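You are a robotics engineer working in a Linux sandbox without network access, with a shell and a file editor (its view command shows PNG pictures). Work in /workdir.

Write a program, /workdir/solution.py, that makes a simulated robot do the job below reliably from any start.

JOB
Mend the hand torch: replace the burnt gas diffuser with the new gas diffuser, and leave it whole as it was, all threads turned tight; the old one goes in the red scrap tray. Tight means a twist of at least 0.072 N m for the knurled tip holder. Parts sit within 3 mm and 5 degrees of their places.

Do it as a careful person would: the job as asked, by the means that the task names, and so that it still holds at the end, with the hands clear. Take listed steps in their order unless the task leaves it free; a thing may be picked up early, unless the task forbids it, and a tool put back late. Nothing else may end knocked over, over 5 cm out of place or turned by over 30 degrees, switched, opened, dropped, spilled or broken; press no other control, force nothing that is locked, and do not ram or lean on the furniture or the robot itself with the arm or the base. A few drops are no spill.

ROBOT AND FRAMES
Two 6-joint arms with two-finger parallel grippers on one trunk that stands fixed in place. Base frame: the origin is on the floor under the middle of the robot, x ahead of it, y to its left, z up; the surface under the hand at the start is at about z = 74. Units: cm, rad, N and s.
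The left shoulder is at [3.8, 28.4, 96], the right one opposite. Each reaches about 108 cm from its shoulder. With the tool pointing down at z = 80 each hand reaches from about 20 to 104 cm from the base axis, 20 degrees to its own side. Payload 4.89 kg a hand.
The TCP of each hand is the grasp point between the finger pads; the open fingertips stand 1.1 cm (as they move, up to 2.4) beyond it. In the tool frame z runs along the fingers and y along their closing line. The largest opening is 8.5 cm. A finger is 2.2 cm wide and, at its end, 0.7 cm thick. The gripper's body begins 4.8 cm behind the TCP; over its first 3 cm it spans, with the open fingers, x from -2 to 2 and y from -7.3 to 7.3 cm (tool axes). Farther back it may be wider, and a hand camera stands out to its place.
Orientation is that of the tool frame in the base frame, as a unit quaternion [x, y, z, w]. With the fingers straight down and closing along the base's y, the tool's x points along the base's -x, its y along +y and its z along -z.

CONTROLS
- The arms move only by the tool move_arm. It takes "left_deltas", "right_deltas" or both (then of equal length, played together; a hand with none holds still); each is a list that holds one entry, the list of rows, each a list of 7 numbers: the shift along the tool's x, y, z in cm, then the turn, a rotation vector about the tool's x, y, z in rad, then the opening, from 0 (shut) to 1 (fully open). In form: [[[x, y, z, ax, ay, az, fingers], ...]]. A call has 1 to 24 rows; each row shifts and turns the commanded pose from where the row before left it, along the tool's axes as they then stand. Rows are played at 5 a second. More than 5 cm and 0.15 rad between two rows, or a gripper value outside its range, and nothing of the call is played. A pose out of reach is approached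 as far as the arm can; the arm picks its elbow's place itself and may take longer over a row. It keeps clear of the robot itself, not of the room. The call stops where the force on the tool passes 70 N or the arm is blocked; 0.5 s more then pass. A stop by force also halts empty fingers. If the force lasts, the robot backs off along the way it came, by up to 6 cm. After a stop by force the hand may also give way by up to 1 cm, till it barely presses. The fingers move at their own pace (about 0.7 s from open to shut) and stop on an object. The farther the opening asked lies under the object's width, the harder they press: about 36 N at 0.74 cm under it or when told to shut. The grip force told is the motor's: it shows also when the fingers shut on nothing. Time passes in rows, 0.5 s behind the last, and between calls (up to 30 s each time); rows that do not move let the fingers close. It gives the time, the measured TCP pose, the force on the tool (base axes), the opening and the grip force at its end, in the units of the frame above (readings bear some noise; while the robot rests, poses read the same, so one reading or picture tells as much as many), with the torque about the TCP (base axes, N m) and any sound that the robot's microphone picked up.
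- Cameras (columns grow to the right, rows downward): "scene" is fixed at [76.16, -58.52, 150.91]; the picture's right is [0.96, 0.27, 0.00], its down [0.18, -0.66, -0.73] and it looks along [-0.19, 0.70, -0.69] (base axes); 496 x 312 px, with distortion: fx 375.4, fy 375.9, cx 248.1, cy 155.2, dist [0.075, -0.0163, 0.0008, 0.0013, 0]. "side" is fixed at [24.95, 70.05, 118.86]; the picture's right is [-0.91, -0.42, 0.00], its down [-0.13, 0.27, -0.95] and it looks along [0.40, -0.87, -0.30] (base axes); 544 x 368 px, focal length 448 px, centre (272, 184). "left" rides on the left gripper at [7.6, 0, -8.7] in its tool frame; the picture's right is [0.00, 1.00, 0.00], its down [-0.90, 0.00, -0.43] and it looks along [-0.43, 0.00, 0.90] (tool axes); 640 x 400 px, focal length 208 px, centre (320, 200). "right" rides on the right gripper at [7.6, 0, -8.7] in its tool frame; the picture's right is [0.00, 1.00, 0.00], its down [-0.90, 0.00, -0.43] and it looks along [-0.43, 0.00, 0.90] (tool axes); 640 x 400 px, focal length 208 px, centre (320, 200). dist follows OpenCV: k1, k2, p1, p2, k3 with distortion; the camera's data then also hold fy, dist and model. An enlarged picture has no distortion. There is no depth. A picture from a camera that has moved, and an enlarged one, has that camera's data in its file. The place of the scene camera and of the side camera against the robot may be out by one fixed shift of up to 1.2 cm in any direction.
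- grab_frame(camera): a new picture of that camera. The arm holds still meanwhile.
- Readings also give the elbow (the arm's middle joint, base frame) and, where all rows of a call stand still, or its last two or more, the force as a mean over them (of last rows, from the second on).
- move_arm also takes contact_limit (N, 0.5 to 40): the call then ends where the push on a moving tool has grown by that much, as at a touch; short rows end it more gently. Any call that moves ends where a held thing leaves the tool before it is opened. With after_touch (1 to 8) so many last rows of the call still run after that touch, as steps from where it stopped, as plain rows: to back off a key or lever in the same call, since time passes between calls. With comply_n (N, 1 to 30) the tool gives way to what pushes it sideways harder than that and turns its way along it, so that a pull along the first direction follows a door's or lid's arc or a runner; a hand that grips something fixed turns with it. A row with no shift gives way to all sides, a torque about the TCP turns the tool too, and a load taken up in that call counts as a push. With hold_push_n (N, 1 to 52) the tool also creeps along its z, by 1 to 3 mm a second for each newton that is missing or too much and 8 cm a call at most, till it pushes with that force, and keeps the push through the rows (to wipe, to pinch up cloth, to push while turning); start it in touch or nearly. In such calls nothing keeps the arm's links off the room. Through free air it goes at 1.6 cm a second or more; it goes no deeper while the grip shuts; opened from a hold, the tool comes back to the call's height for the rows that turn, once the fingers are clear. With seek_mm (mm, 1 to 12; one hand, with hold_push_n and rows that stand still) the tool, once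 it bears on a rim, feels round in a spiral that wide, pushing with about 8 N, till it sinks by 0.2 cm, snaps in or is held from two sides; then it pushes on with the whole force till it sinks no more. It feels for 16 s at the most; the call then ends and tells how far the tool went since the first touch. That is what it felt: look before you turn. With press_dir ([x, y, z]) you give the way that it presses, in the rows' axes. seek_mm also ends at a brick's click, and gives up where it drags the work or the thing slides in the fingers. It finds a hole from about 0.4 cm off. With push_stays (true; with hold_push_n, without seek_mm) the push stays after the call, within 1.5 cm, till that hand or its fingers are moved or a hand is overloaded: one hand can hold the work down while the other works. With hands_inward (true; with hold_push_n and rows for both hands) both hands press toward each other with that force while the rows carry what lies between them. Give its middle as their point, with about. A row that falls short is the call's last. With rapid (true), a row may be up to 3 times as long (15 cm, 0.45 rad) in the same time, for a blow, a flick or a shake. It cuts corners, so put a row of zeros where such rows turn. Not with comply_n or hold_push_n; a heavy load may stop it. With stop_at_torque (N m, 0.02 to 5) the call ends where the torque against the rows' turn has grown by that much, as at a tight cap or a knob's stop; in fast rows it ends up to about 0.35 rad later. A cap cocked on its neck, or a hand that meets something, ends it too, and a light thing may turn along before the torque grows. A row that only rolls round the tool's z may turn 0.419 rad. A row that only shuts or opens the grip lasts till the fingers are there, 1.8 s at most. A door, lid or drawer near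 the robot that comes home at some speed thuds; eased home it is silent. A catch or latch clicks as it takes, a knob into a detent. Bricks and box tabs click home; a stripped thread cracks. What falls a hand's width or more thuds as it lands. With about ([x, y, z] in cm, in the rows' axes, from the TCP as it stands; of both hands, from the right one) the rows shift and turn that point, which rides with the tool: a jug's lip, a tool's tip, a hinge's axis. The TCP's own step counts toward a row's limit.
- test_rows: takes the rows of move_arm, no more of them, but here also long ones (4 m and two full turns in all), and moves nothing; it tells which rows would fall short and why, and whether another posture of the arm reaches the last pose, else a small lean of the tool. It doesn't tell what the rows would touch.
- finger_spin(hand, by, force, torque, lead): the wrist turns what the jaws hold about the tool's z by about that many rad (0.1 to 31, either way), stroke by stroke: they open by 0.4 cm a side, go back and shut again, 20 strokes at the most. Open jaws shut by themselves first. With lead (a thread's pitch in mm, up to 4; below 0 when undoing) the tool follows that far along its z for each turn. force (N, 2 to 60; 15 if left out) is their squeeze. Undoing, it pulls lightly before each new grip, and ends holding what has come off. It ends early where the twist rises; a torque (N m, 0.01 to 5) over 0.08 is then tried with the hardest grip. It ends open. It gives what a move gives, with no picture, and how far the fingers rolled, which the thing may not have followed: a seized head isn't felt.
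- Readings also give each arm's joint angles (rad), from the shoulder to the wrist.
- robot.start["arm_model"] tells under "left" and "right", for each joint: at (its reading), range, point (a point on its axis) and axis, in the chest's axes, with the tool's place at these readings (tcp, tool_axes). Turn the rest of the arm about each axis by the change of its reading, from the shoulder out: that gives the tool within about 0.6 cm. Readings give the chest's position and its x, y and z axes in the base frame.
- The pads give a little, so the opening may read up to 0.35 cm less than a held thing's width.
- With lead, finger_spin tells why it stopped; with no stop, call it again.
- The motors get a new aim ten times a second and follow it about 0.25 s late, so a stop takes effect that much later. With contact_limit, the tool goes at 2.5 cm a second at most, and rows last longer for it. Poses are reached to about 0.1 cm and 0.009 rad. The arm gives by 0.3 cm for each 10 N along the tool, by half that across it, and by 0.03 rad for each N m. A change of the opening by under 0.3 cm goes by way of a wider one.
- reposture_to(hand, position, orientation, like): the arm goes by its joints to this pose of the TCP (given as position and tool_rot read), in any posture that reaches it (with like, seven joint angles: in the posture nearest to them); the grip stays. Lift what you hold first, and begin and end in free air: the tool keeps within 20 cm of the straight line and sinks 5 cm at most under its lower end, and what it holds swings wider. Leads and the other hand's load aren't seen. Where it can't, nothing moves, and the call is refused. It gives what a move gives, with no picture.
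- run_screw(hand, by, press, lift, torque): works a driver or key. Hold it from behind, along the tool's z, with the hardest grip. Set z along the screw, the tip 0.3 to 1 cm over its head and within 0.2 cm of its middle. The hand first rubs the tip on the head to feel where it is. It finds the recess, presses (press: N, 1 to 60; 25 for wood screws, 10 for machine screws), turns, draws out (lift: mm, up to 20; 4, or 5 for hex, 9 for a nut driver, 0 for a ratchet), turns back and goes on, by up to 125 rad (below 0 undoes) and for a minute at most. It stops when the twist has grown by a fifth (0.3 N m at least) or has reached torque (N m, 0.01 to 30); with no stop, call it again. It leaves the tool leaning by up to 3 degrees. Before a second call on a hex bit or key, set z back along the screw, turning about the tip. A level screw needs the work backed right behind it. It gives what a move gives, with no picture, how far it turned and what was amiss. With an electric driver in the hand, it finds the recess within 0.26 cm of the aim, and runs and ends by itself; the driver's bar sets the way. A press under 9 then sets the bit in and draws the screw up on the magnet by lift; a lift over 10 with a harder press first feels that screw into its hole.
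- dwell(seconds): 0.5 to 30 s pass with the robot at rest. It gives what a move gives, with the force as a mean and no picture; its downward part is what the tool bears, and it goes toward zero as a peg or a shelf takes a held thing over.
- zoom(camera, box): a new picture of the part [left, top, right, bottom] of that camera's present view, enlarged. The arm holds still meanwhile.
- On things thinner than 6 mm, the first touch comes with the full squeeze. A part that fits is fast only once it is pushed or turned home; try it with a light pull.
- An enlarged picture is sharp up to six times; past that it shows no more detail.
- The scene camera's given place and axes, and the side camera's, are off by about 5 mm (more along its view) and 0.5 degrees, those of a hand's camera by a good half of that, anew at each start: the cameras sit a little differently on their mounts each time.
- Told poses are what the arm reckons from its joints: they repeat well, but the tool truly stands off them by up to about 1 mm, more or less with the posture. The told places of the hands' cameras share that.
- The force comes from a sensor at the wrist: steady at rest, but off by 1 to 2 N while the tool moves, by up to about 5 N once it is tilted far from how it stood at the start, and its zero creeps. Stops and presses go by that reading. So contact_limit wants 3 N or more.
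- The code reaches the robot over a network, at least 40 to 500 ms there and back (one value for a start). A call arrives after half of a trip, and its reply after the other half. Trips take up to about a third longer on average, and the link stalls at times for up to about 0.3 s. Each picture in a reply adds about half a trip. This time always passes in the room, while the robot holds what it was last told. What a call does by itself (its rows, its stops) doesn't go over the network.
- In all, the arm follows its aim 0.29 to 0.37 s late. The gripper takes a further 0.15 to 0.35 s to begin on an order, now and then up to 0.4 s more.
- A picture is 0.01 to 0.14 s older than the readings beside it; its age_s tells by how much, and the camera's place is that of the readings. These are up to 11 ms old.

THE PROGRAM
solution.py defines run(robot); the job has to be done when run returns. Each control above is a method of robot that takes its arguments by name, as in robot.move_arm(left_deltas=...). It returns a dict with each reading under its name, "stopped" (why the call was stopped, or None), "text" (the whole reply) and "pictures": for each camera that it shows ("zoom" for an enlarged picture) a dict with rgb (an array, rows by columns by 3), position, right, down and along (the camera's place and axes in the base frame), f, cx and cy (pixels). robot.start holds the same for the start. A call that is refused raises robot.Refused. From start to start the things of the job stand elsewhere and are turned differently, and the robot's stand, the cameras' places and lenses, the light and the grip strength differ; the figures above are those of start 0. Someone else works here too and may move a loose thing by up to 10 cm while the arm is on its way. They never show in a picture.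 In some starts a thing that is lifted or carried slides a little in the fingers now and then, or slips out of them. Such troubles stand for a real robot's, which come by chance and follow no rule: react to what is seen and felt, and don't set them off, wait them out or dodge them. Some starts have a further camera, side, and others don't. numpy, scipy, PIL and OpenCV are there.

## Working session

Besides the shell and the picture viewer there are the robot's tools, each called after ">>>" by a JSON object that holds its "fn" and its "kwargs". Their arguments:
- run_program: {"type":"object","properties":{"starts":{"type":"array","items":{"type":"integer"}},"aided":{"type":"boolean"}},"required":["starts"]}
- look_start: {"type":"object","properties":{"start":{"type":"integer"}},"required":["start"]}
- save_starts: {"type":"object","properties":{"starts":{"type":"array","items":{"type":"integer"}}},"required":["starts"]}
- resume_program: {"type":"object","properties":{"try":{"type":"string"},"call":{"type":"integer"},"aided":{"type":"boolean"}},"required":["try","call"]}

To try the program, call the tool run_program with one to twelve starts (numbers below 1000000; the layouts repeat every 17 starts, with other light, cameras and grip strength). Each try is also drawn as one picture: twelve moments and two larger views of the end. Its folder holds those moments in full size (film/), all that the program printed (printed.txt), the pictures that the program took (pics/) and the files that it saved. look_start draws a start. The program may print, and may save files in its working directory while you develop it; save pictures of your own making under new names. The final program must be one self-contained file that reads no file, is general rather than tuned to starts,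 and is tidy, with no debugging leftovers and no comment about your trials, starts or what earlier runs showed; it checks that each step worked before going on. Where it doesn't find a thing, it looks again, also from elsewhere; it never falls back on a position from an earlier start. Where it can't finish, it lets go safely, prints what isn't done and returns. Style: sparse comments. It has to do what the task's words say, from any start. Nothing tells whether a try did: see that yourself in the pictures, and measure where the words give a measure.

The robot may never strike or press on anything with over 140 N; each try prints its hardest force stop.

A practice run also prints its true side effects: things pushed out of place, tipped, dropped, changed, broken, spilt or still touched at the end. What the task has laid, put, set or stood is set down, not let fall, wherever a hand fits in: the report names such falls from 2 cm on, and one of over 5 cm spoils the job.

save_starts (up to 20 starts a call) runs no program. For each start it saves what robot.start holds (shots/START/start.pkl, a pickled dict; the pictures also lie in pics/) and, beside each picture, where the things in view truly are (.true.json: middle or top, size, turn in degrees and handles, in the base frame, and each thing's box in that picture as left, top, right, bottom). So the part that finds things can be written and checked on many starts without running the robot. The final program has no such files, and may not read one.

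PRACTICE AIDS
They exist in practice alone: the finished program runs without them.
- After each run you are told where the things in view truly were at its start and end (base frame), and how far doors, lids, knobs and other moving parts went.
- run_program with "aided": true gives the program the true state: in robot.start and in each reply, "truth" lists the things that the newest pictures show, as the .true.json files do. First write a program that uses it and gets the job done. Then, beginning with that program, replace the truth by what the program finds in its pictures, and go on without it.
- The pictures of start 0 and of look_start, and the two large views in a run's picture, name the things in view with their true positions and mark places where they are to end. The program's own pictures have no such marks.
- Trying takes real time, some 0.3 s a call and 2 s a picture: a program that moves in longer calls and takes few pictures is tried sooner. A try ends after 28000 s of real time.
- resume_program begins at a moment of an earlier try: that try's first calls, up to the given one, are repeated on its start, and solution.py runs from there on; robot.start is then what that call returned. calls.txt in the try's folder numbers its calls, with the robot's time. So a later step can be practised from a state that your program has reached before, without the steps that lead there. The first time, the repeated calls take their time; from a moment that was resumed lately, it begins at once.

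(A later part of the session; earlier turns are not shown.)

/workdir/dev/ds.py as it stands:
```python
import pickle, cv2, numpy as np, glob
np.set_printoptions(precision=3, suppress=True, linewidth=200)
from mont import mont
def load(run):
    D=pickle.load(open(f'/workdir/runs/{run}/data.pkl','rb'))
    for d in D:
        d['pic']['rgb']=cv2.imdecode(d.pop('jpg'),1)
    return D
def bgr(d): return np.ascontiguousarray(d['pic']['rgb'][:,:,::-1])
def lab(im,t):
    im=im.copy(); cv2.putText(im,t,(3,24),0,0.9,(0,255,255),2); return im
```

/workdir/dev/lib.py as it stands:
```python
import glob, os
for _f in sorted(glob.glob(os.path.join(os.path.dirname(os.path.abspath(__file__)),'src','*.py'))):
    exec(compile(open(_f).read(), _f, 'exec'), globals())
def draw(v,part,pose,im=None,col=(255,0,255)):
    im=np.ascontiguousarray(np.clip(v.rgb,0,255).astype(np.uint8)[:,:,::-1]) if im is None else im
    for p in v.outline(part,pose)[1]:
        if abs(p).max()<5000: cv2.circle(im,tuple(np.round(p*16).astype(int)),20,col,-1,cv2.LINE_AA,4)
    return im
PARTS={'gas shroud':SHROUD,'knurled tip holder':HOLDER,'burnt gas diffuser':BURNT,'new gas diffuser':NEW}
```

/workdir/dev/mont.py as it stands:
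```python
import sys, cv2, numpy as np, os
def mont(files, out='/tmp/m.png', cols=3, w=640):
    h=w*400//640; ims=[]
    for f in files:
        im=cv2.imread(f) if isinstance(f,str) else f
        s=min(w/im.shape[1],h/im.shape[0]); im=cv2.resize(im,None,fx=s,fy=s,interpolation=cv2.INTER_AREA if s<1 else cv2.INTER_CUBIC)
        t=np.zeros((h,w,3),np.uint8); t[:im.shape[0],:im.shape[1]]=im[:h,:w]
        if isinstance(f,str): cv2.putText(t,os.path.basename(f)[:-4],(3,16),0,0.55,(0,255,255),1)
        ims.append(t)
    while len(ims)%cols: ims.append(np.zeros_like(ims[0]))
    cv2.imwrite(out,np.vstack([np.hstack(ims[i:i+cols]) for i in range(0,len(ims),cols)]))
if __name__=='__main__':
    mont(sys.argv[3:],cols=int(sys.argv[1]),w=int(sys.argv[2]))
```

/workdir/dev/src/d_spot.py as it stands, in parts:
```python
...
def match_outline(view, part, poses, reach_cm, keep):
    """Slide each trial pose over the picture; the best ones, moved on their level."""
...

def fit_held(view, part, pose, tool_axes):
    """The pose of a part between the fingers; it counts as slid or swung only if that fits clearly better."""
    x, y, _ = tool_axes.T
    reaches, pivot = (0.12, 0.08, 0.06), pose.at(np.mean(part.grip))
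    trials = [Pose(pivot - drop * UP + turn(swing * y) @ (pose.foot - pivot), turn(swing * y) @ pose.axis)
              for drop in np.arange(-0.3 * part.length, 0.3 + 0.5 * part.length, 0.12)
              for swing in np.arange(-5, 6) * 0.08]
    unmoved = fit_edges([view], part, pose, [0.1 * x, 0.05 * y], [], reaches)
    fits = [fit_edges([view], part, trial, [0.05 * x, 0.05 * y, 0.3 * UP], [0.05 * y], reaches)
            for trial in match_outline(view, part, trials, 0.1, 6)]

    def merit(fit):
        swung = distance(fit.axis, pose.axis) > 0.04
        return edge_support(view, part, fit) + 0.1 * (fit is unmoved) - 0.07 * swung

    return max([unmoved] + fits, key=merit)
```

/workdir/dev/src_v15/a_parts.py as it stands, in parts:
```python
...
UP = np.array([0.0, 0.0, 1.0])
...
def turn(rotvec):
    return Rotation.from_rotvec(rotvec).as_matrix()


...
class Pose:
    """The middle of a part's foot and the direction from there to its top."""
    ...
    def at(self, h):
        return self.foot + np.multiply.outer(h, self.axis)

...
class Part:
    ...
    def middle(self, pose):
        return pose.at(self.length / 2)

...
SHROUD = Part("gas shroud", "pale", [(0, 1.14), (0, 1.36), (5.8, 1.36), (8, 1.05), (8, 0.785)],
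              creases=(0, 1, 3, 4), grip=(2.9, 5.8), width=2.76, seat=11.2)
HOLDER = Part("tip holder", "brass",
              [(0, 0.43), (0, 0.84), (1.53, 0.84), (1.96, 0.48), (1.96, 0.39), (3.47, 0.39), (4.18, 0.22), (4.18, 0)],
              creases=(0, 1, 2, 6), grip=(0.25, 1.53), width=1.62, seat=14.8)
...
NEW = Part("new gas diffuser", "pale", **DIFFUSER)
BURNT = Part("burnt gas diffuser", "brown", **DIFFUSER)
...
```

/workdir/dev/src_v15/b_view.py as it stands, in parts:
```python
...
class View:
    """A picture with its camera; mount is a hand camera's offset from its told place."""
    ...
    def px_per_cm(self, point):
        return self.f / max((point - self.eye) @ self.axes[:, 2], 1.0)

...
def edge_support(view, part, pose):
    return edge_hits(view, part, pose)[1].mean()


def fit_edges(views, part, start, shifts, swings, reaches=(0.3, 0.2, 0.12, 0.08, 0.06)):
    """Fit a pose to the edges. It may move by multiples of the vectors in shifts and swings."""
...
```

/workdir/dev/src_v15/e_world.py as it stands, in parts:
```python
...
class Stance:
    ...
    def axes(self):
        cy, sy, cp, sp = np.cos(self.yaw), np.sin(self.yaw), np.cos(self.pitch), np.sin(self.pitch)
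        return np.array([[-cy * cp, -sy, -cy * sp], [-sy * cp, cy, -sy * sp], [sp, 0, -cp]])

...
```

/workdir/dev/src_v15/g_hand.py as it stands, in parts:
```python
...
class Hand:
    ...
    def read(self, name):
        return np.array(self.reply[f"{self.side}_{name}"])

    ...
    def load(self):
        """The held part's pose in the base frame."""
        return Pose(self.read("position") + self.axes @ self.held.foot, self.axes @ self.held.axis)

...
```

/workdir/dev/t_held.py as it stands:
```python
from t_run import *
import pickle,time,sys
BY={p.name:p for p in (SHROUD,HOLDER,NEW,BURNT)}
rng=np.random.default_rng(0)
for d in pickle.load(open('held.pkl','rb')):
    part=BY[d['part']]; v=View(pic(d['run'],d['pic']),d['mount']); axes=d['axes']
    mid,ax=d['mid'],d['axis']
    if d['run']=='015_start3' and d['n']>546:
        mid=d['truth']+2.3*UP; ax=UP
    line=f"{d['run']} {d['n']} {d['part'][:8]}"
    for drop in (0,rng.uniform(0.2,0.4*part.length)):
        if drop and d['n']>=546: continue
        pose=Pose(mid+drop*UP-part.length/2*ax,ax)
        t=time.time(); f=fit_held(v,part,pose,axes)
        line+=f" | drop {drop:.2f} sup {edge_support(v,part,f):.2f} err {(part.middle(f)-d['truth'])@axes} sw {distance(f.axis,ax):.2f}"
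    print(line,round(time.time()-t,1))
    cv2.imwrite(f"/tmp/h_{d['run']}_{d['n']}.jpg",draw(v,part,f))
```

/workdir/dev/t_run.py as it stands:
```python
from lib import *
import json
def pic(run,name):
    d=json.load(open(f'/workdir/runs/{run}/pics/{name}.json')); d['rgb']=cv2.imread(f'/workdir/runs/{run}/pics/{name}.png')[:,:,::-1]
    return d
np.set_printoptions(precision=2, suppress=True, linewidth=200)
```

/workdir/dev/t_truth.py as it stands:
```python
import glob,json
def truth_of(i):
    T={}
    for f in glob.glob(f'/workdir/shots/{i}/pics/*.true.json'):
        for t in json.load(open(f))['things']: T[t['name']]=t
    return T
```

```bash
cd /workdir/dev; python3 - <<'EOF'
s=open('src/d_spot.py').read()
i=s.index('def fit_held')
s=s[:i]+'''def fit_held(view, part, pose, tool_axes):
    """The pose of a part between the fingers; it counts as slid or swung only if that fits clearly better."""
    x, y, _ = tool_axes.T
    reaches = (0.15, 0.1, 0.06)
    unmoved = fit_edges([view], part, pose, [0.1 * x, 0.05 * y], [], reaches)
    pivot = pose.at(np.mean(part.grip))
    fits, swung = [unmoved], []
    for drop in np.arange(-0.4 * part.length, 0.3 + 0.5 * part.length, 0.2):
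        shift = ((unmoved.foot - pose.foot) @ y) * y - drop * UP
        fits.append(fit_edges([view], part, Pose(pose.foot + shift, pose.axis), [0.05 * x, 0.05 * y, 0.3 * UP], [], reaches))
        swung += [Pose(pivot + shift + swing @ (pose.foot - pivot), swing @ pose.axis)
                  for swing in turn(np.outer(np.arange(-5, 6) * 0.08, y))]
    swung = [fit_edges([view], part, trial, [0.05 * x, 0.05 * y, 0.3 * UP], [0.05 * y], reaches)
             for trial in match_outline(view, part, swung, 0.1, 8)]
    scores = [edge_support(view, part, fit) for fit in fits + swung]
    return (fits + swung)[np.argmax(np.add(scores, [0.1] + [0] * (len(fits) - 1) + [-0.1] * len(swung)))]
'''
open('src/d_spot.py','w').write(s)
EOF
python3 t_held.py
```

```text
014_start0 47 gas shro | drop 0.00 sup 0.78 err [ 0.11 -0.01 -0.06] sw 0.00 | drop 2.11 sup 0.78 err [ 0.1  -0.01 -0.05] sw 0.00 1.8
014_start1 115 gas shro | drop 0.00 sup 0.76 err [ 0.12  0.04 -0.01] sw 0.00 | drop 1.01 sup 0.85 err [0.02 0.04 0.07] sw 0.00 1.6
014_start1 138 tip hold | drop 0.00 sup 0.82 err [ 0.04  0.01 -0.02] sw 0.00 | drop 0.26 sup 0.82 err [ 0.04  0.01 -0.02] sw 0.00 0.8
014_start1 160 burnt ga | drop 0.00 sup 0.76 err [ 0.07  0.07 -0.  ] sw 0.00 | drop 0.21 sup 0.81 err [-0.05  0.07  0.21] sw 0.00 0.6
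014_start1 231 new gas  | drop 0.00 sup 0.78 err [-0.01  0.09  0.05] sw 0.00 | drop 0.69 sup 0.79 err [ 0.06  0.09 -0.06] sw 0.00 0.6
014_start1 256 tip hold | drop 0.00 sup 0.80 err [0.03 0.06 0.03] sw 0.00 | drop 1.54 sup 0.81 err [-0.03  0.06  0.1 ] sw 0.00 0.9
014_start1 294 gas shro | drop 0.00 sup 0.88 err [-0.08  0.11  0.1 ] sw 0.00 | drop 2.02 sup 0.89 err [-0.05  0.11  0.08] sw 0.00 1.4
014_start3 44 gas shro | drop 0.00 sup 0.75 err [ 0.03 -0.07  0.04] sw 0.00 | drop 2.39 sup 0.75 err [ 0.03 -0.07  0.04] sw 0.00 1.8
015_start0 45 gas shro | drop 0.00 sup 0.67 err [ 0.17 -0.06 -0.13] sw 0.00 | drop 1.83 sup 0.77 err [ 0.07 -0.05 -0.04] sw 0.00 2.0
015_start0 68 tip hold | drop 0.00 sup 0.73 err [ 0.12 -0.08 -0.1 ] sw 0.00 | drop 1.58 sup 0.79 err [-0.01 -0.08  0.07] sw 0.00 1.1
015_start0 85 burnt ga | drop 0.00 sup 0.75 err [ 0.11 -0.05 -0.09] sw 0.00 | drop 0.69 sup 0.82 err [-0.03 -0.05  0.14] sw 0.00 0.5
015_start0 111 new gas  | drop 0.00 sup 0.73 err [ 0.09 -0.08 -0.1 ] sw 0.00 | drop 0.20 sup 0.80 err [-0.04 -0.08  0.12] sw 0.00 0.6
015_start0 138 tip hold | drop 0.00 sup 0.76 err [ 0.02 -0.13 -0.09] sw 0.00 | drop 1.46 sup 0.77 err [-0.02 -0.13 -0.04] sw 0.00 1.1
015_start0 171 gas shro | drop 0.00 sup 0.74 err [ 0.06 -0.06 -0.14] sw 0.00 | drop 0.30 sup 0.80 err [ 0.   -0.06 -0.08] sw 0.00 1.6
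015_start3 48 gas shro | drop 0.00 sup 0.83 err [ 0.03 -0.11  0.03] sw 0.00 | drop 2.39 sup 0.83 err [ 0.03 -0.11  0.03] sw 0.00 1.7
015_start3 99 tip hold | drop 0.00 sup 0.75 err [ 0.05 -0.14 -0.03] sw 0.00 | drop 0.46 sup 0.76 err [ 0.01 -0.14  0.03] sw 0.00 0.8
015_start3 118 burnt ga | drop 0.00 sup 0.79 err [-0.03 -0.09  0.  ] sw 0.00 | drop 0.72 sup 0.81 err [-0.06 -0.09  0.07] sw 0.00 0.5
015_start3 141 new gas  | drop 0.00 sup 0.80 err [-0.05 -0.07 -0.07] sw 0.00 | drop 0.52 sup 0.61 err [ 0.36  0.01 -0.55] sw 0.00 0.5
015_start3 159 new gas  | drop 0.00 sup 0.79 err [ 0.05  0.08 -0.01] sw 0.00 | drop 0.38 sup 0.82 err [-0.03  0.08  0.1 ] sw 0.00 0.6
015_start3 176 new gas  | drop 0.00 sup 0.69 err [ 0.03 -0.12  0.08] sw 0.00 | drop 0.45 sup 0.71 err [ 0.   -0.11  0.13] sw 0.00 0.6
015_start3 204 tip hold | drop 0.00 sup 0.79 err [ 0.09 -0.07 -0.07] sw 0.00 | drop 0.24 sup 0.80 err [ 0.06 -0.08 -0.01] sw 0.00 1.1
015_start3 224 tip hold | drop 0.00 sup 0.82 err [-0.04 -0.07  0.1 ] sw 0.00 | drop 0.38 sup 0.83 err [-0.04 -0.08  0.09] sw 0.01 0.9
015_start3 244 tip hold | drop 0.00 sup 0.78 err [-0.04 -0.09  0.01] sw 0.00 | drop 1.19 sup 0.75 err [-0.03 -0.07 -0.02] sw 0.00 1.1
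015_start3 263 tip hold | drop 0.00 sup 0.80 err [ 0.01 -0.09 -0.03] sw 0.00 | drop 1.15 sup 0.80 err [ 0.01 -0.1  -0.03] sw 0.00 0.8
015_start3 309 tip hold | drop 0.00 sup 0.79 err [ 0.09 -0.17  0.06] sw 0.00 | drop 1.11 sup 0.79 err [ 0.09 -0.16  0.04] sw 0.00 1.0
015_start3 327 tip hold | drop 0.00 sup 0.79 err [ 0.07 -0.06  0.03] sw 0.00 | drop 0.76 sup 0.80 err [ 0.04 -0.05  0.07] sw 0.00 0.9
015_start3 347 tip hold | drop 0.00 sup 0.76 err [ 0.04 -0.06 -0.  ] sw 0.00 | drop 1.67 sup 0.77 err [ 0.08 -0.06 -0.08] sw 0.00 1.2
015_start3 395 tip hold | drop 0.00 sup 0.75 err [ 0.06 -0.05  0.02] sw 0.00 | drop 1.64 sup 0.75 err [ 0.03 -0.05  0.06] sw 0.00 0.8
015_start3 446 tip hold | drop 0.00 sup 0.81 err [ 0.   -0.06  0.02] sw 0.00 | drop 1.21 sup 0.81 err [-0.05 -0.06  0.11] sw 0.01 0.8
015_start3 463 tip hold | drop 0.00 sup 0.82 err [ 0.03 -0.09  0.05] sw 0.00 | drop 1.16 sup 0.82 err [ 0.   -0.09  0.1 ] sw 0.01 0.8
015_start3 485 tip hold | drop 0.00 sup 0.77 err [ 0.01 -0.15  0.01] sw 0.00 | drop 1.21 sup 0.77 err [-0.   -0.15  0.02] sw 0.00 0.8
015_start3 505 tip hold | drop 0.00 sup 0.82 err [ 0.02 -0.11  0.04] sw 0.00 | drop 0.77 sup 0.83 err [-0.04 -0.11  0.12] sw 0.00 1.0
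015_start3 546 gas shro | drop 0.00 sup 0.45 err [ 0.2  -0.13 -0.56] sw 0.00 1.5
015_start3 559 gas shro | drop 0.00 sup 0.70 err [-0.03 -0.12  0.03] sw 0.00 1.4
015_start3 572 gas shro | drop 0.00 sup 0.74 err [-0.04 -0.13  0.04] sw 0.00 1.3
015_start3 584 gas shro | drop 0.00 sup 0.75 err [-0.07 -0.15  0.07] sw 0.00 1.5
015_start3 595 gas shro | drop 0.00 sup 0.68 err [-0.01 -0.04  0.04] sw 0.00 1.6
015_start3 606 gas shro | drop 0.00 sup 0.57 err [-0.3  -0.09  0.24] sw 0.00 1.2
015_start7 42 gas shro | drop 0.00 sup 0.68 err [ 0.09 -0.02  0.02] sw 0.00 | drop 3.00 sup 0.71 err [ 0.03 -0.02  0.07] sw 0.00 1.9
015_start7 67 tip hold | drop 0.00 sup 0.72 err [ 0.12 -0.04  0.  ] sw 0.00 | drop 0.73 sup 0.81 err [-0.02 -0.03  0.17] sw 0.00 0.8
015_start7 90 burnt ga | drop 0.00 sup 0.72 err [ 0.1  -0.04  0.06] sw 0.00 | drop 0.54 sup 0.77 err [-0.03 -0.03  0.28] sw 0.00 0.4
015_start7 116 new gas  | drop 0.00 sup 0.71 err [ 0.12 -0.1   0.01] sw 0.00 | drop 0.39 sup 0.73 err [ 0.21 -0.12 -0.1 ] sw 0.00 0.4
015_start7 144 tip hold | drop 0.00 sup 0.75 err [ 0.14 -0.04 -0.1 ] sw 0.00 | drop 1.07 sup 0.81 err [ 0.01 -0.04  0.03] sw 0.00 0.8
015_start7 180 gas shro | drop 0.00 sup 0.59 err [ 0.11 -0.05 -0.01] sw 0.00 | drop 1.21 sup 0.69 err [-0.   -0.05  0.09] sw 0.00 1.3
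```

```bash
cd /workdir/dev; cat > t_held2.py <<'EOF'
from t_run import *
import pickle,time,sys
BY={p.name:p for p in (SHROUD,HOLDER,NEW,BURNT)}
ims=[]
for d in pickle.load(open('held.pkl','rb')):
    if not (d['run']=='015_start3' and d['n'] in (546,606,141)): continue
    part=BY[d['part']]; v=View(pic(d['run'],d['pic']),d['mount']); axes=d['axes']
    ax=UP if part is SHROUD else d['axis']
    pose=Pose(d['truth']-part.length/2*ax,ax)
    x,y,z=axes.T
    f=fit_edges([v],part,pose,[0.05*x,0.05*y,0.3*UP],[],(0.15,0.1,0.06))
    g=fit_edges([v],part,pose,[0.05*x,0.05*y,0.3*UP],[0.03*y,0.03*x],(0.15,0.1,0.06))
    print(d['n'],edge_support(v,part,pose),edge_support(v,part,f),(part.middle(f)-d['truth'])@axes,edge_support(v,part,g),(part.middle(g)-d['truth'])@axes,g.axis@axes, v.rgb.shape, v.px_per_cm(d['truth']))
    cv2.imwrite(f"/tmp/h2_{d['n']}.png",draw(v,part,f))
EOF
python3 t_held2.py; python3 mont.py 2 900 /tmp/h2_546.png /tmp/h2_606.png /tmp/h2_141.png
```

```text
141 0.2588647422502335 0.8473937824783934 [-0.13 -0.07  0.04] 0.86635210987924 [-0.13 -0.07  0.04] [ 0. -1. -0.] (400, 640, 3) 88.62813698912349
546 0.32677305603722295 0.35361019824988477 [-0.05 -0.06  0.09] 0.4652713636706714 [-0.05 -0.05  0.05] [ 0.    0.01 -1.  ] (400, 640, 3) 39.7812927020062
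606 0.22452771266778104 0.6976549848279467 [-0.1  -0.12  0.04] 0.8127089557568588 [-0.05 -0.14  0.07] [ 0.14  0.   -0.99] (400, 640, 3) 44.12239450816269
```

View /tmp/m.png

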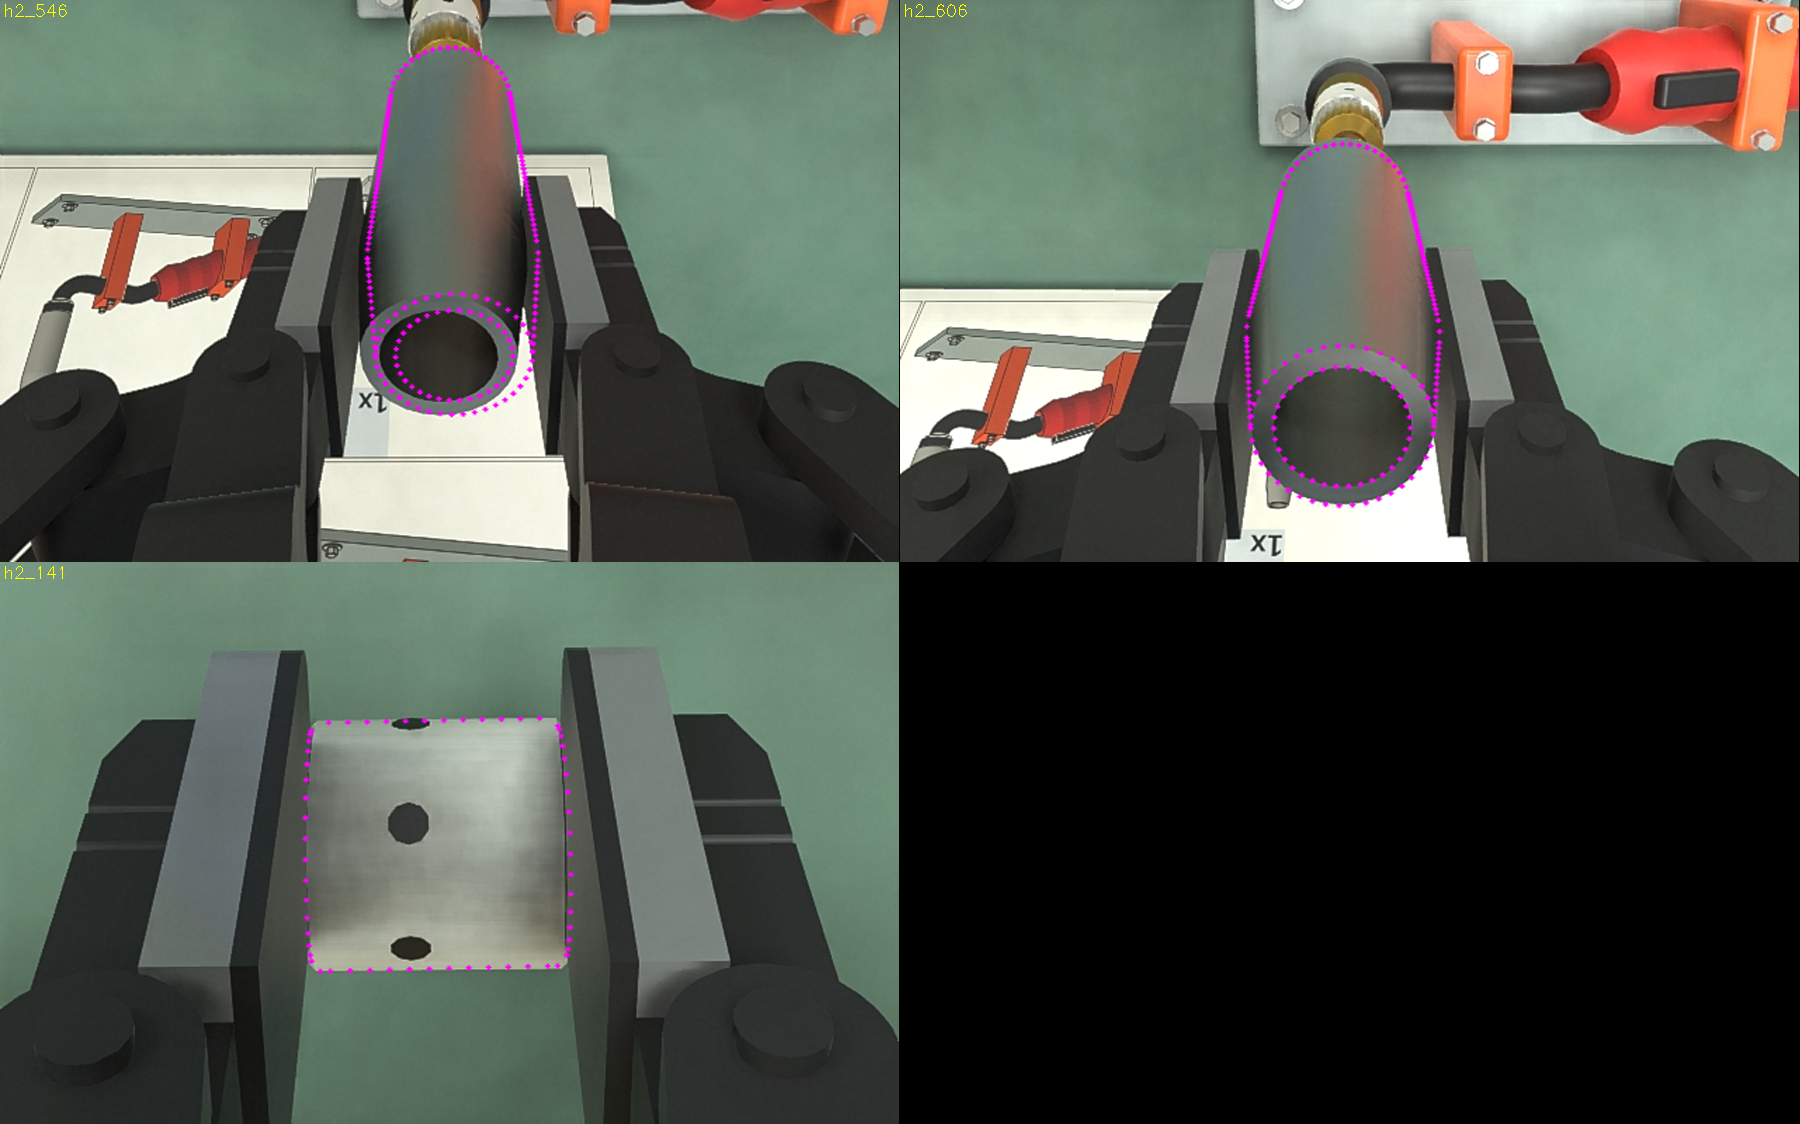

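```bash
cd /workdir/dev; python3 - <<'EOF'
s=open('src/d_spot.py').read()
i=s.index('def fit_held')
s=s[:i]+'''def fit_held(view, part, pose, tool_axes):
    """The pose of a part between the fingers; it counts as slid or swung only if that fits clearly better."""
    x, y, _ = tool_axes.T
    pivot = pose.at(np.mean(part.grip))
    drops = np.arange(-0.4 * part.length, 0.3 + 0.5 * part.length, 0.25)
    slid = [Pose(pose.foot - drop * UP, pose.axis) for drop in drops]
    swung = [Pose(pivot - drop * UP + swing @ (pose.foot - pivot), swing @ pose.axis)
             for drop, swing in product(drops, turn(np.outer(np.arange(-5, 6) * 0.08, y)))]
    fits = [(0.12, fit_edges([view], part, pose, [0.1 * x, 0.05 * y], [], (0.15, 0.1, 0.06)))]
    for bonus, swing, trials in ((0, 0.005, slid), (-0.08, 0.05, match_outline(view, part, swung, 0.1, 8))):
        fits += [(bonus, fit_edges([view], part, trial, [0.05 * x, 0.1 * y, 0.3 * UP], [swing * y, 0.02 * x]))
                 for trial in trials]
    return max(fits, key=lambda item: item[0] + edge_support(view, part, item[1]))[1]
'''
open('src/d_spot.py','w').write(s)
EOF
python3 t_held.py
```

```text
014_start0 47 gas shro | drop 0.00 sup 0.78 err [ 0.11 -0.01 -0.06] sw 0.00 | drop 2.11 sup 0.79 err [ 0.09 -0.01 -0.07] sw 0.00 2.2
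014_start1 115 gas shro | drop 0.00 sup 0.89 err [-0.    0.04  0.07] sw 0.01 | drop 1.01 sup 0.89 err [-0.    0.04  0.07] sw 0.01 1.8
014_start1 138 tip hold | drop 0.00 sup 0.71 err [ 0.18  0.02 -0.27] sw 0.00 | drop 0.26 sup 0.80 err [-0.01  0.03  0.04] sw 0.01 1.1
014_start1 160 burnt ga | drop 0.00 sup 0.76 err [ 0.07  0.07 -0.  ] sw 0.00 | drop 0.21 sup 0.82 err [-0.05  0.07  0.21] sw 0.01 0.6
014_start1 231 new gas  | drop 0.00 sup 0.78 err [-0.01  0.09  0.05] sw 0.00 | drop 0.69 sup 0.81 err [ 0.07  0.09 -0.07] sw 0.02 0.7
014_start1 256 tip hold | drop 0.00 sup 0.80 err [0.03 0.06 0.03] sw 0.00 | drop 1.54 sup 0.82 err [-0.05  0.05  0.13] sw 0.01 1.0
014_start1 294 gas shro | drop 0.00 sup 0.88 err [-0.08  0.11  0.1 ] sw 0.00 | drop 2.02 sup 0.92 err [-0.06  0.11  0.06] sw 0.01 2.0
014_start3 44 gas shro | drop 0.00 sup 0.75 err [ 0.03 -0.07  0.04] sw 0.00 | drop 2.39 sup 0.84 err [ 0.02 -0.08  0.03] sw 0.01 1.9
015_start0 45 gas shro | drop 0.00 sup 0.67 err [ 0.17 -0.06 -0.13] sw 0.00 | drop 1.83 sup 0.79 err [ 0.07 -0.05 -0.06] sw 0.01 1.7
015_start0 68 tip hold | drop 0.00 sup 0.73 err [ 0.12 -0.08 -0.1 ] sw 0.00 | drop 1.58 sup 0.82 err [ 0.02 -0.08  0.04] sw 0.01 1.1
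015_start0 85 burnt ga | drop 0.00 sup 0.75 err [ 0.11 -0.05 -0.09] sw 0.00 | drop 0.69 sup 0.83 err [-0.02 -0.05  0.13] sw 0.01 0.7
015_start0 111 new gas  | drop 0.00 sup 0.73 err [ 0.09 -0.08 -0.1 ] sw 0.00 | drop 0.20 sup 0.80 err [-0.04 -0.08  0.12] sw 0.00 0.7
015_start0 138 tip hold | drop 0.00 sup 0.76 err [ 0.02 -0.13 -0.09] sw 0.00 | drop 1.46 sup 0.78 err [-0.03 -0.12 -0.03] sw 0.01 1.2
015_start0 171 gas shro | drop 0.00 sup 0.74 err [ 0.06 -0.06 -0.14] sw 0.00 | drop 0.30 sup 0.81 err [ 0.   -0.06 -0.08] sw 0.00 2.0
015_start3 48 gas shro | drop 0.00 sup 0.83 err [ 0.03 -0.11  0.03] sw 0.00 | drop 2.39 sup 0.85 err [ 0.02 -0.11  0.02] sw 0.01 2.4
015_start3 99 tip hold | drop 0.00 sup 0.75 err [ 0.05 -0.14 -0.03] sw 0.00 | drop 0.46 sup 0.76 err [ 0.01 -0.14  0.03] sw 0.00 1.4
015_start3 118 burnt ga | drop 0.00 sup 0.79 err [-0.03 -0.09  0.  ] sw 0.00 | drop 0.72 sup 0.83 err [-0.06 -0.09  0.08] sw 0.01 0.7
015_start3 141 new gas  | drop 0.00 sup 0.80 err [-0.05 -0.07 -0.07] sw 0.00 | drop 0.52 sup 0.84 err [-0.11 -0.07  0.01] sw 0.01 0.6
015_start3 159 new gas  | drop 0.00 sup 0.79 err [ 0.05  0.08 -0.01] sw 0.00 | drop 0.38 sup 0.93 err [-0.06  0.1   0.33] sw 0.10 0.7
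015_start3 176 new gas  | drop 0.00 sup 0.69 err [ 0.03 -0.12  0.08] sw 0.00 | drop 0.45 sup 0.73 err [ 0.01 -0.11  0.12] sw 0.02 0.9
015_start3 204 tip hold | drop 0.00 sup 0.79 err [ 0.09 -0.07 -0.07] sw 0.00 | drop 0.24 sup 0.80 err [ 0.05 -0.08  0.  ] sw 0.00 1.4
015_start3 224 tip hold | drop 0.00 sup 0.82 err [-0.04 -0.07  0.1 ] sw 0.00 | drop 0.38 sup 0.82 err [-0.03 -0.08  0.08] sw 0.00 1.4
015_start3 244 tip hold | drop 0.00 sup 0.78 err [-0.04 -0.09  0.01] sw 0.00 | drop 1.19 sup 0.78 err [-0.03 -0.09 -0.02] sw 0.00 1.1
015_start3 263 tip hold | drop 0.00 sup 0.80 err [ 0.01 -0.09 -0.03] sw 0.00 | drop 1.15 sup 0.82 err [ 0.   -0.09 -0.02] sw 0.01 1.1
015_start3 309 tip hold | drop 0.00 sup 0.79 err [ 0.09 -0.17  0.06] sw 0.00 | drop 1.11 sup 0.80 err [ 0.08 -0.17  0.06] sw 0.01 1.2
015_start3 327 tip hold | drop 0.00 sup 0.79 err [ 0.07 -0.06  0.03] sw 0.00 | drop 0.76 sup 0.79 err [ 0.04 -0.06  0.09] sw 0.00 1.1
015_start3 347 tip hold | drop 0.00 sup 0.76 err [ 0.04 -0.06 -0.  ] sw 0.00 | drop 1.67 sup 0.77 err [ 0.07 -0.06 -0.06] sw 0.01 1.2
015_start3 395 tip hold | drop 0.00 sup 0.75 err [ 0.06 -0.05  0.02] sw 0.00 | drop 1.64 sup 0.76 err [ 0.04 -0.05  0.05] sw 0.00 1.3
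015_start3 446 tip hold | drop 0.00 sup 0.81 err [ 0.   -0.06  0.02] sw 0.00 | drop 1.21 sup 0.81 err [-0.02 -0.06  0.06] sw 0.00 1.8
015_start3 463 tip hold | drop 0.00 sup 0.82 err [ 0.03 -0.09  0.05] sw 0.00 | drop 1.16 sup 0.82 err [ 0.02 -0.09  0.07] sw 0.00 1.4
015_start3 485 tip hold | drop 0.00 sup 0.77 err [ 0.01 -0.15  0.01] sw 0.00 | drop 1.21 sup 0.76 err [-0.   -0.15  0.02] sw 0.00 1.4
015_start3 505 tip hold | drop 0.00 sup 0.82 err [ 0.02 -0.11  0.04] sw 0.00 | drop 0.77 sup 0.84 err [-0.06 -0.11  0.15] sw 0.01 1.4
015_start3 546 gas shro | drop 0.00 sup 0.91 err [-0.06 -0.17  0.08] sw 0.03 2.1
015_start3 559 gas shro | drop 0.00 sup 0.90 err [-0.04 -0.15  0.04] sw 0.01 2.8
015_start3 572 gas shro | drop 0.00 sup 0.88 err [-0.04 -0.11  0.02] sw 0.01 2.8
015_start3 584 gas shro | drop 0.00 sup 0.76 err [-0.06 -0.15  0.03] sw 0.01 2.5
015_start3 595 gas shro | drop 0.00 sup 0.78 err [ 0.03 -0.06  0.04] sw 0.01 2.5
015_start3 606 gas shro | drop 0.00 sup 0.81 err [-0.05 -0.14  0.06] sw 0.02 2.7
015_start7 42 gas shro | drop 0.00 sup 0.68 err [ 0.09 -0.02  0.02] sw 0.00 | drop 3.00 sup 0.72 err [ 0.03 -0.02  0.07] sw 0.00 2.3
015_start7 67 tip hold | drop 0.00 sup 0.85 err [-0.01 -0.03  0.17] sw 0.02 | drop 0.73 sup 0.85 err [-0.01 -0.03  0.16] sw 0.02 1.8
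015_start7 90 burnt ga | drop 0.00 sup 0.72 err [ 0.1  -0.04  0.06] sw 0.00 | drop 0.54 sup 0.79 err [-0.03 -0.03  0.28] sw 0.01 1.0
015_start7 116 new gas  | drop 0.00 sup 0.71 err [ 0.12 -0.1   0.01] sw 0.00 | drop 0.39 sup 0.75 err [ 0.01 -0.08  0.18] sw 0.00 1.4
015_start7 144 tip hold | drop 0.00 sup 0.75 err [ 0.14 -0.04 -0.1 ] sw 0.00 | drop 1.07 sup 0.83 err [-0.   -0.04  0.04] sw 0.00 1.7
015_start7 180 gas shro | drop 0.00 sup 0.59 err [ 0.11 -0.05 -0.01] sw 0.00 | drop 1.21 sup 0.69 err [-0.   -0.05  0.07] sw 0.00 2.2
```

```bash
cd /workdir/dev; cat t_plan.py; grep -h "finger_spin" ../runs/01[345]*/printed.txt | cut -c1-330 | sed 's/.*finger_spin//' | cut -c28-; grep -h "confirm" ../runs/01[345]*/printed.txt | cut -c1-150 | awk 'NR%3==1'
```

```text
from ds import *
from lib import *
from t_truth import truth_of
import time
for i in range(17):
    s=pickle.load(open(f'/workdir/shots/{i}/start.pkl','rb')); T=truth_of(i)
    V=[View(s['pictures'][c]) for c in ('left','right')]
    S=np.array(T['gas shroud']['centre'])*[1,1,0]+[0,0,74]
    L=find_place(V,LEAFLET,74.)[0]
    sol=[block(Place(74*UP,0),0,200,-200,200,-10,0)]+cradle_solids(Place(S,np.pi/2))+tray_solids(Place(np.array(T['red scrap tray']['top'])-.4*UP,np.pi/2))+peg_plate_solids(Place(S+[-10.6,-9,0],np.pi/2))+leaflet_solids(L)
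    sp=Space(sol,np.array([6,-42,96.]))
    t=T['new gas diffuser']; C=np.array(t['centre']); ax=UP if t['tilt']==0 else np.array([0,-1.,0]); C[2]+=.08*(t['tilt']>0)
    t0=time.time(); g=plan_grasp(sp,NEW,Pose(C-ax,ax),0.)
    print(i,g and (g.stance.position-C,round(g.stance.yaw,2),g.stance.pitch,g.opening,g.retreat,g.up,g.stands,g.from_top,round(g.score,2)),round(time.time()-t0,1))
    if i in (0,1,5):
        rng=np.random.default_rng(0); 
        for part in (HOLDER,NEW,SHROUD):
            res=[];t0=time.time()
            while len(res)<40:
                m=S+[rng.uniform(-9,9),rng.uniform(-8,14),0]; ax=heading(rng.uniform(0,6.3))
                m[2]=74+part.radius+(.6 if abs(m[0]-S[0])<4 and m[1]-S[1]>-4 else 0)
                pose=Pose(m-part.length/2*ax,ax); b=part_balls(part,pose)
                if (gaps(sol,b[:,:3])-b[:,3]).min()<-.02: continue
                g=plan_grasp(sp,part,pose,0.); res.append('-' if g is None else 'S' if g.stands else 'E' if g.width==part.length else 'L')
                if g is None: print('     none',part.name,m-S,ax)
            print('   ',part.name,''.join(sorted(res)),round((time.time()-t0)/40,2))
 20, 'by': -31, 'lead': -1.25} p [70.5 -0.1 91.6] F [-1.  -0.3  0.5] M [ 0.07 -0.17 -0.01] o 2.52  [] {'fingers rolled': -15.533, 'strokes': 6}
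 20, 'by': -31, 'lead': -1.25} p [70.53 -0.11 92.39] F [-0.5  0.4  0.6] M [-0.03 -0.09 -0.02] o 1.64 it has come off its thread and is still held [] {'fingers rolled': -12.566, 'strokes': 5}
 20, 'by': 31, 'lead': 1.25, 'torque': 0.11} p [70.54 -0.07 91.55] F [ 0.3 -0.4  1.3] M [0.1  0.04 0.01] o 2.52  [] {'fingers rolled': 17.977, 'strokes': 7}
 20, 'by': 31, 'lead': 1.25, 'torque': 0.11} p [70.51 -0.11 91.41] F [-0.8 -1.2  1.3] M [ 0.2  -0.1   0.01] o 2.52 the twist at the wrist rose to the torque asked for [] {'fingers rolled': 7.103, 'strokes': 5}
 20, 'by': -31, 'lead': -1.25} p [65.44 -0.09 91.82] F [ 0.3  0.  -0.1] M [ 0.    0.05 -0.01] o 2.52  [] {'fingers rolled': -15.708, 'strokes': 6}
 20, 'by': -31, 'lead': -1.25} p [65.48 -0.09 92.44] F [-0.2  0.2  0.1] M [-0.03 -0.02 -0.02] o 1.64 it has come off its thread and is still held [] {'fingers rolled': -12.566, 'strokes': 5}
 20, 'by': -31, 'lead': -1.25} p [60.45 -4.98 91.79] F [ 1.1 -0.2  0.2] M [ 0.02  0.15 -0.01] o 2.52  [] {'fingers rolled': -15.533, 'strokes': 6}
 20, 'by': -31, 'lead': -1.25} p [60.45 -5.01 92.66] F [ 0.9 -0.2 -0.2] M [0.02 0.1  0.01] o 1.64 it has come off its thread and is still held [] {'fingers rolled': -12.566, 'strokes': 5}
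 20, 'by': 31, 'lead': 1.25, 'torque': 0.11} p [60.52 -4.98 91.65] F [ 0.6 -0.4 -0.1] M [ 0.06  0.07 -0.01] o 2.48  [] {'fingers rolled': 17.977, 'strokes': 7}
 20, 'by': 31, 'lead': 1.25, 'torque': 0.11} p [60.48 -5.01 91.52] F [ 0.3 -0.3  0.1] M [ 0.03  0.04 -0.01] o 2.48 the twist at the wrist rose to the torque asked for [] {'fingers rolled': 7.069, 'strokes': 5}
 20, 'by': -31, 'lead': -1.25} p [70.47 -5.04 91.87] F [-0.7  0.2 -0.3] M [-0.02 -0.1  -0.01] o 2.51  [] {'fingers rolled': -15.533, 'strokes': 6}
 20, 'by': -31, 'lead': -1.25} p [70.47 -4.99 92.53] F [-0.5 -0.3 -0.9] M [ 0.02 -0.07 -0.02] o 1.64 it has come off its thread and is still held [] {'fingers rolled': -12.566, 'strokes': 5}
 20, 'by': -31, 'lead': -1.25} p [65.44 -0.09 91.84] F [-0.4  0.2  0.3] M [-0.04 -0.04  0.01] o 2.52  [] {'fingers rolled': -15.708, 'strokes': 6}
 20, 'by': -31, 'lead': -1.25} p [65.51 -0.09 92.54] F [-0.2  0.  -0.6] M [-0.02 -0.02  0.  ] o 1.64 it has come off its thread and is still held [] {'fingers rolled': -12.566, 'strokes': 5}
 20, 'by': 31, 'lead': 1.25, 'torque': 0.11} p [65.47 -0.05 91.77] F [-0.7  0.   0.5] M [ 0.01 -0.09 -0.01] o 2.48  [] {'fingers rolled': 17.977, 'strokes': 7}
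 20, 'by': 31, 'lead': 1.25, 'torque': 0.11} p [65.48 -0.07 91.69] F [-0.6  0.1  0.5] M [-0.01 -0.08 -0.01] o 2.4 the twist at the wrist rose to the torque asked for [] {'fingers rolled': 7.138, 'strokes': 5}
 20, 'by': -31, 'lead': -1.25} p [70.5  -5.03 91.7 ] F [-0.6  0.   0.4] M [ 0.01 -0.07 -0.01] o 2.51  [] {'fingers rolled': -15.533, 'strokes': 6}
 20, 'by': -31, 'lead': -1.25} p [70.43 -5.04 92.5 ] F [-0.9  0.2 -0.6] M [-0.03 -0.12 -0.02] o 1.64 it has come off its thread and is still held [] {'fingers rolled': -12.566, 'strokes': 5}
 20, 'by': 31, 'lead': 1.25, 'torque': 0.11} p [70.48 -5.05 91.55] F [-0.7 -0.1  1.2] M [ 0.02 -0.11 -0.03] o 2.51  [] {'fingers rolled': 17.977, 'strokes': 7}
 20, 'by': 31, 'lead': 1.25, 'torque': 0.11} p [70.55 -5.02 91.47] F [-1.4 -0.3  1.1] M [ 0.02 -0.21 -0.02] o 2.51 the twist at the wrist rose to the torque asked for [] {'fingers rolled': 7.121, 'strokes': 5}
 20, 'by': -31, 'lead': -1.25} p [75.5  -0.06 91.77] F [ 0.1 -0.7 -0.3] M [0.11 0.03 0.01] o 2.52  [] {'fingers rolled': -15.533, 'strokes': 6}
 20, 'by': -31, 'lead': -1.25} p [75.5  -0.03 92.45] F [ 0.  -0.5 -0.2] M [0.08 0.02 0.  ] o 1.63 it has come off its thread and is still held [] {'fingers rolled': -12.566, 'strokes': 5}
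 20, 'by': 31, 'lead': 1.25, 'torque': 0.11} p [75.51 -0.07 91.61] F [-0.1 -0.9  0.7] M [0.13 0.01 0.01] o 2.48  [] {'fingers rolled': 17.977, 'strokes': 7}
 20, 'by': 31, 'lead': 1.25, 'torque': 0.11} p [75.52 -0.05 91.41] F [-0.1 -0.6  0.6] M [ 0.1  -0.01  0.  ] o 2.4 the twist at the wrist rose to the torque asked for [] {'fingers rolled': 7.138, 'strokes': 5}
[366 #141]   confirm new gas diffuser [70.5  -0.15 86.73] [np.float64(0.83), np.float64(0.83)]
[529 #177]   confirm tip holder [70.51 -0.08 88.76] [np.float64(0.78), np.float64(0.78)]
[625 #243]   confirm new gas diffuser [60.47 -4.93 86.74] [np.float64(0.82), np.float64(0.79)]
[797 #278]   confirm tip holder [60.46 -4.97 88.82] [np.float64(0.78), np.float64(0.77)]
[857 #307]   confirm gas shroud [60.48 -4.96 85.21] [np.float64(0.82), np.float64(0.8)]
[340 #123]   confirm new gas diffuser [65.39 -0.08 86.91] [np.float64(0.88), np.float64(0.86)]
[499 #158]   confirm tip holder [65.42 -0.08 88.9 ] [np.float64(0.81), np.float64(0.8)]
[547 #184]   confirm gas shroud [65.43 -0.1  85.3 ] [np.float64(0.9), np.float64(0.87)]
[475 #188]   confirm new gas diffuser [70.44 -5.15 86.76] [np.float64(0.82), np.float64(0.82)]
[1168 #530]   confirm tip holder [70.47 -5.11 88.83] [np.float64(0.79), np.float64(0.76)]
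[1445 #620]   confirm gas shroud [70.5  -5.11 85.16] [np.float64(0.88), np.float64(0.92)]
[331 #128]   confirm new gas diffuser [75.36 -0.06 86.78] [np.float64(0.77), np.float64(0.79)]
[490 #167]   confirm tip holder [75.42 -0.07 88.79] [np.float64(0.8), np.float64(0.79)]
[535 #194]   confirm gas shroud [75.44 -0.06 85.19] [np.float64(0.88), np.float64(0.75)]
```

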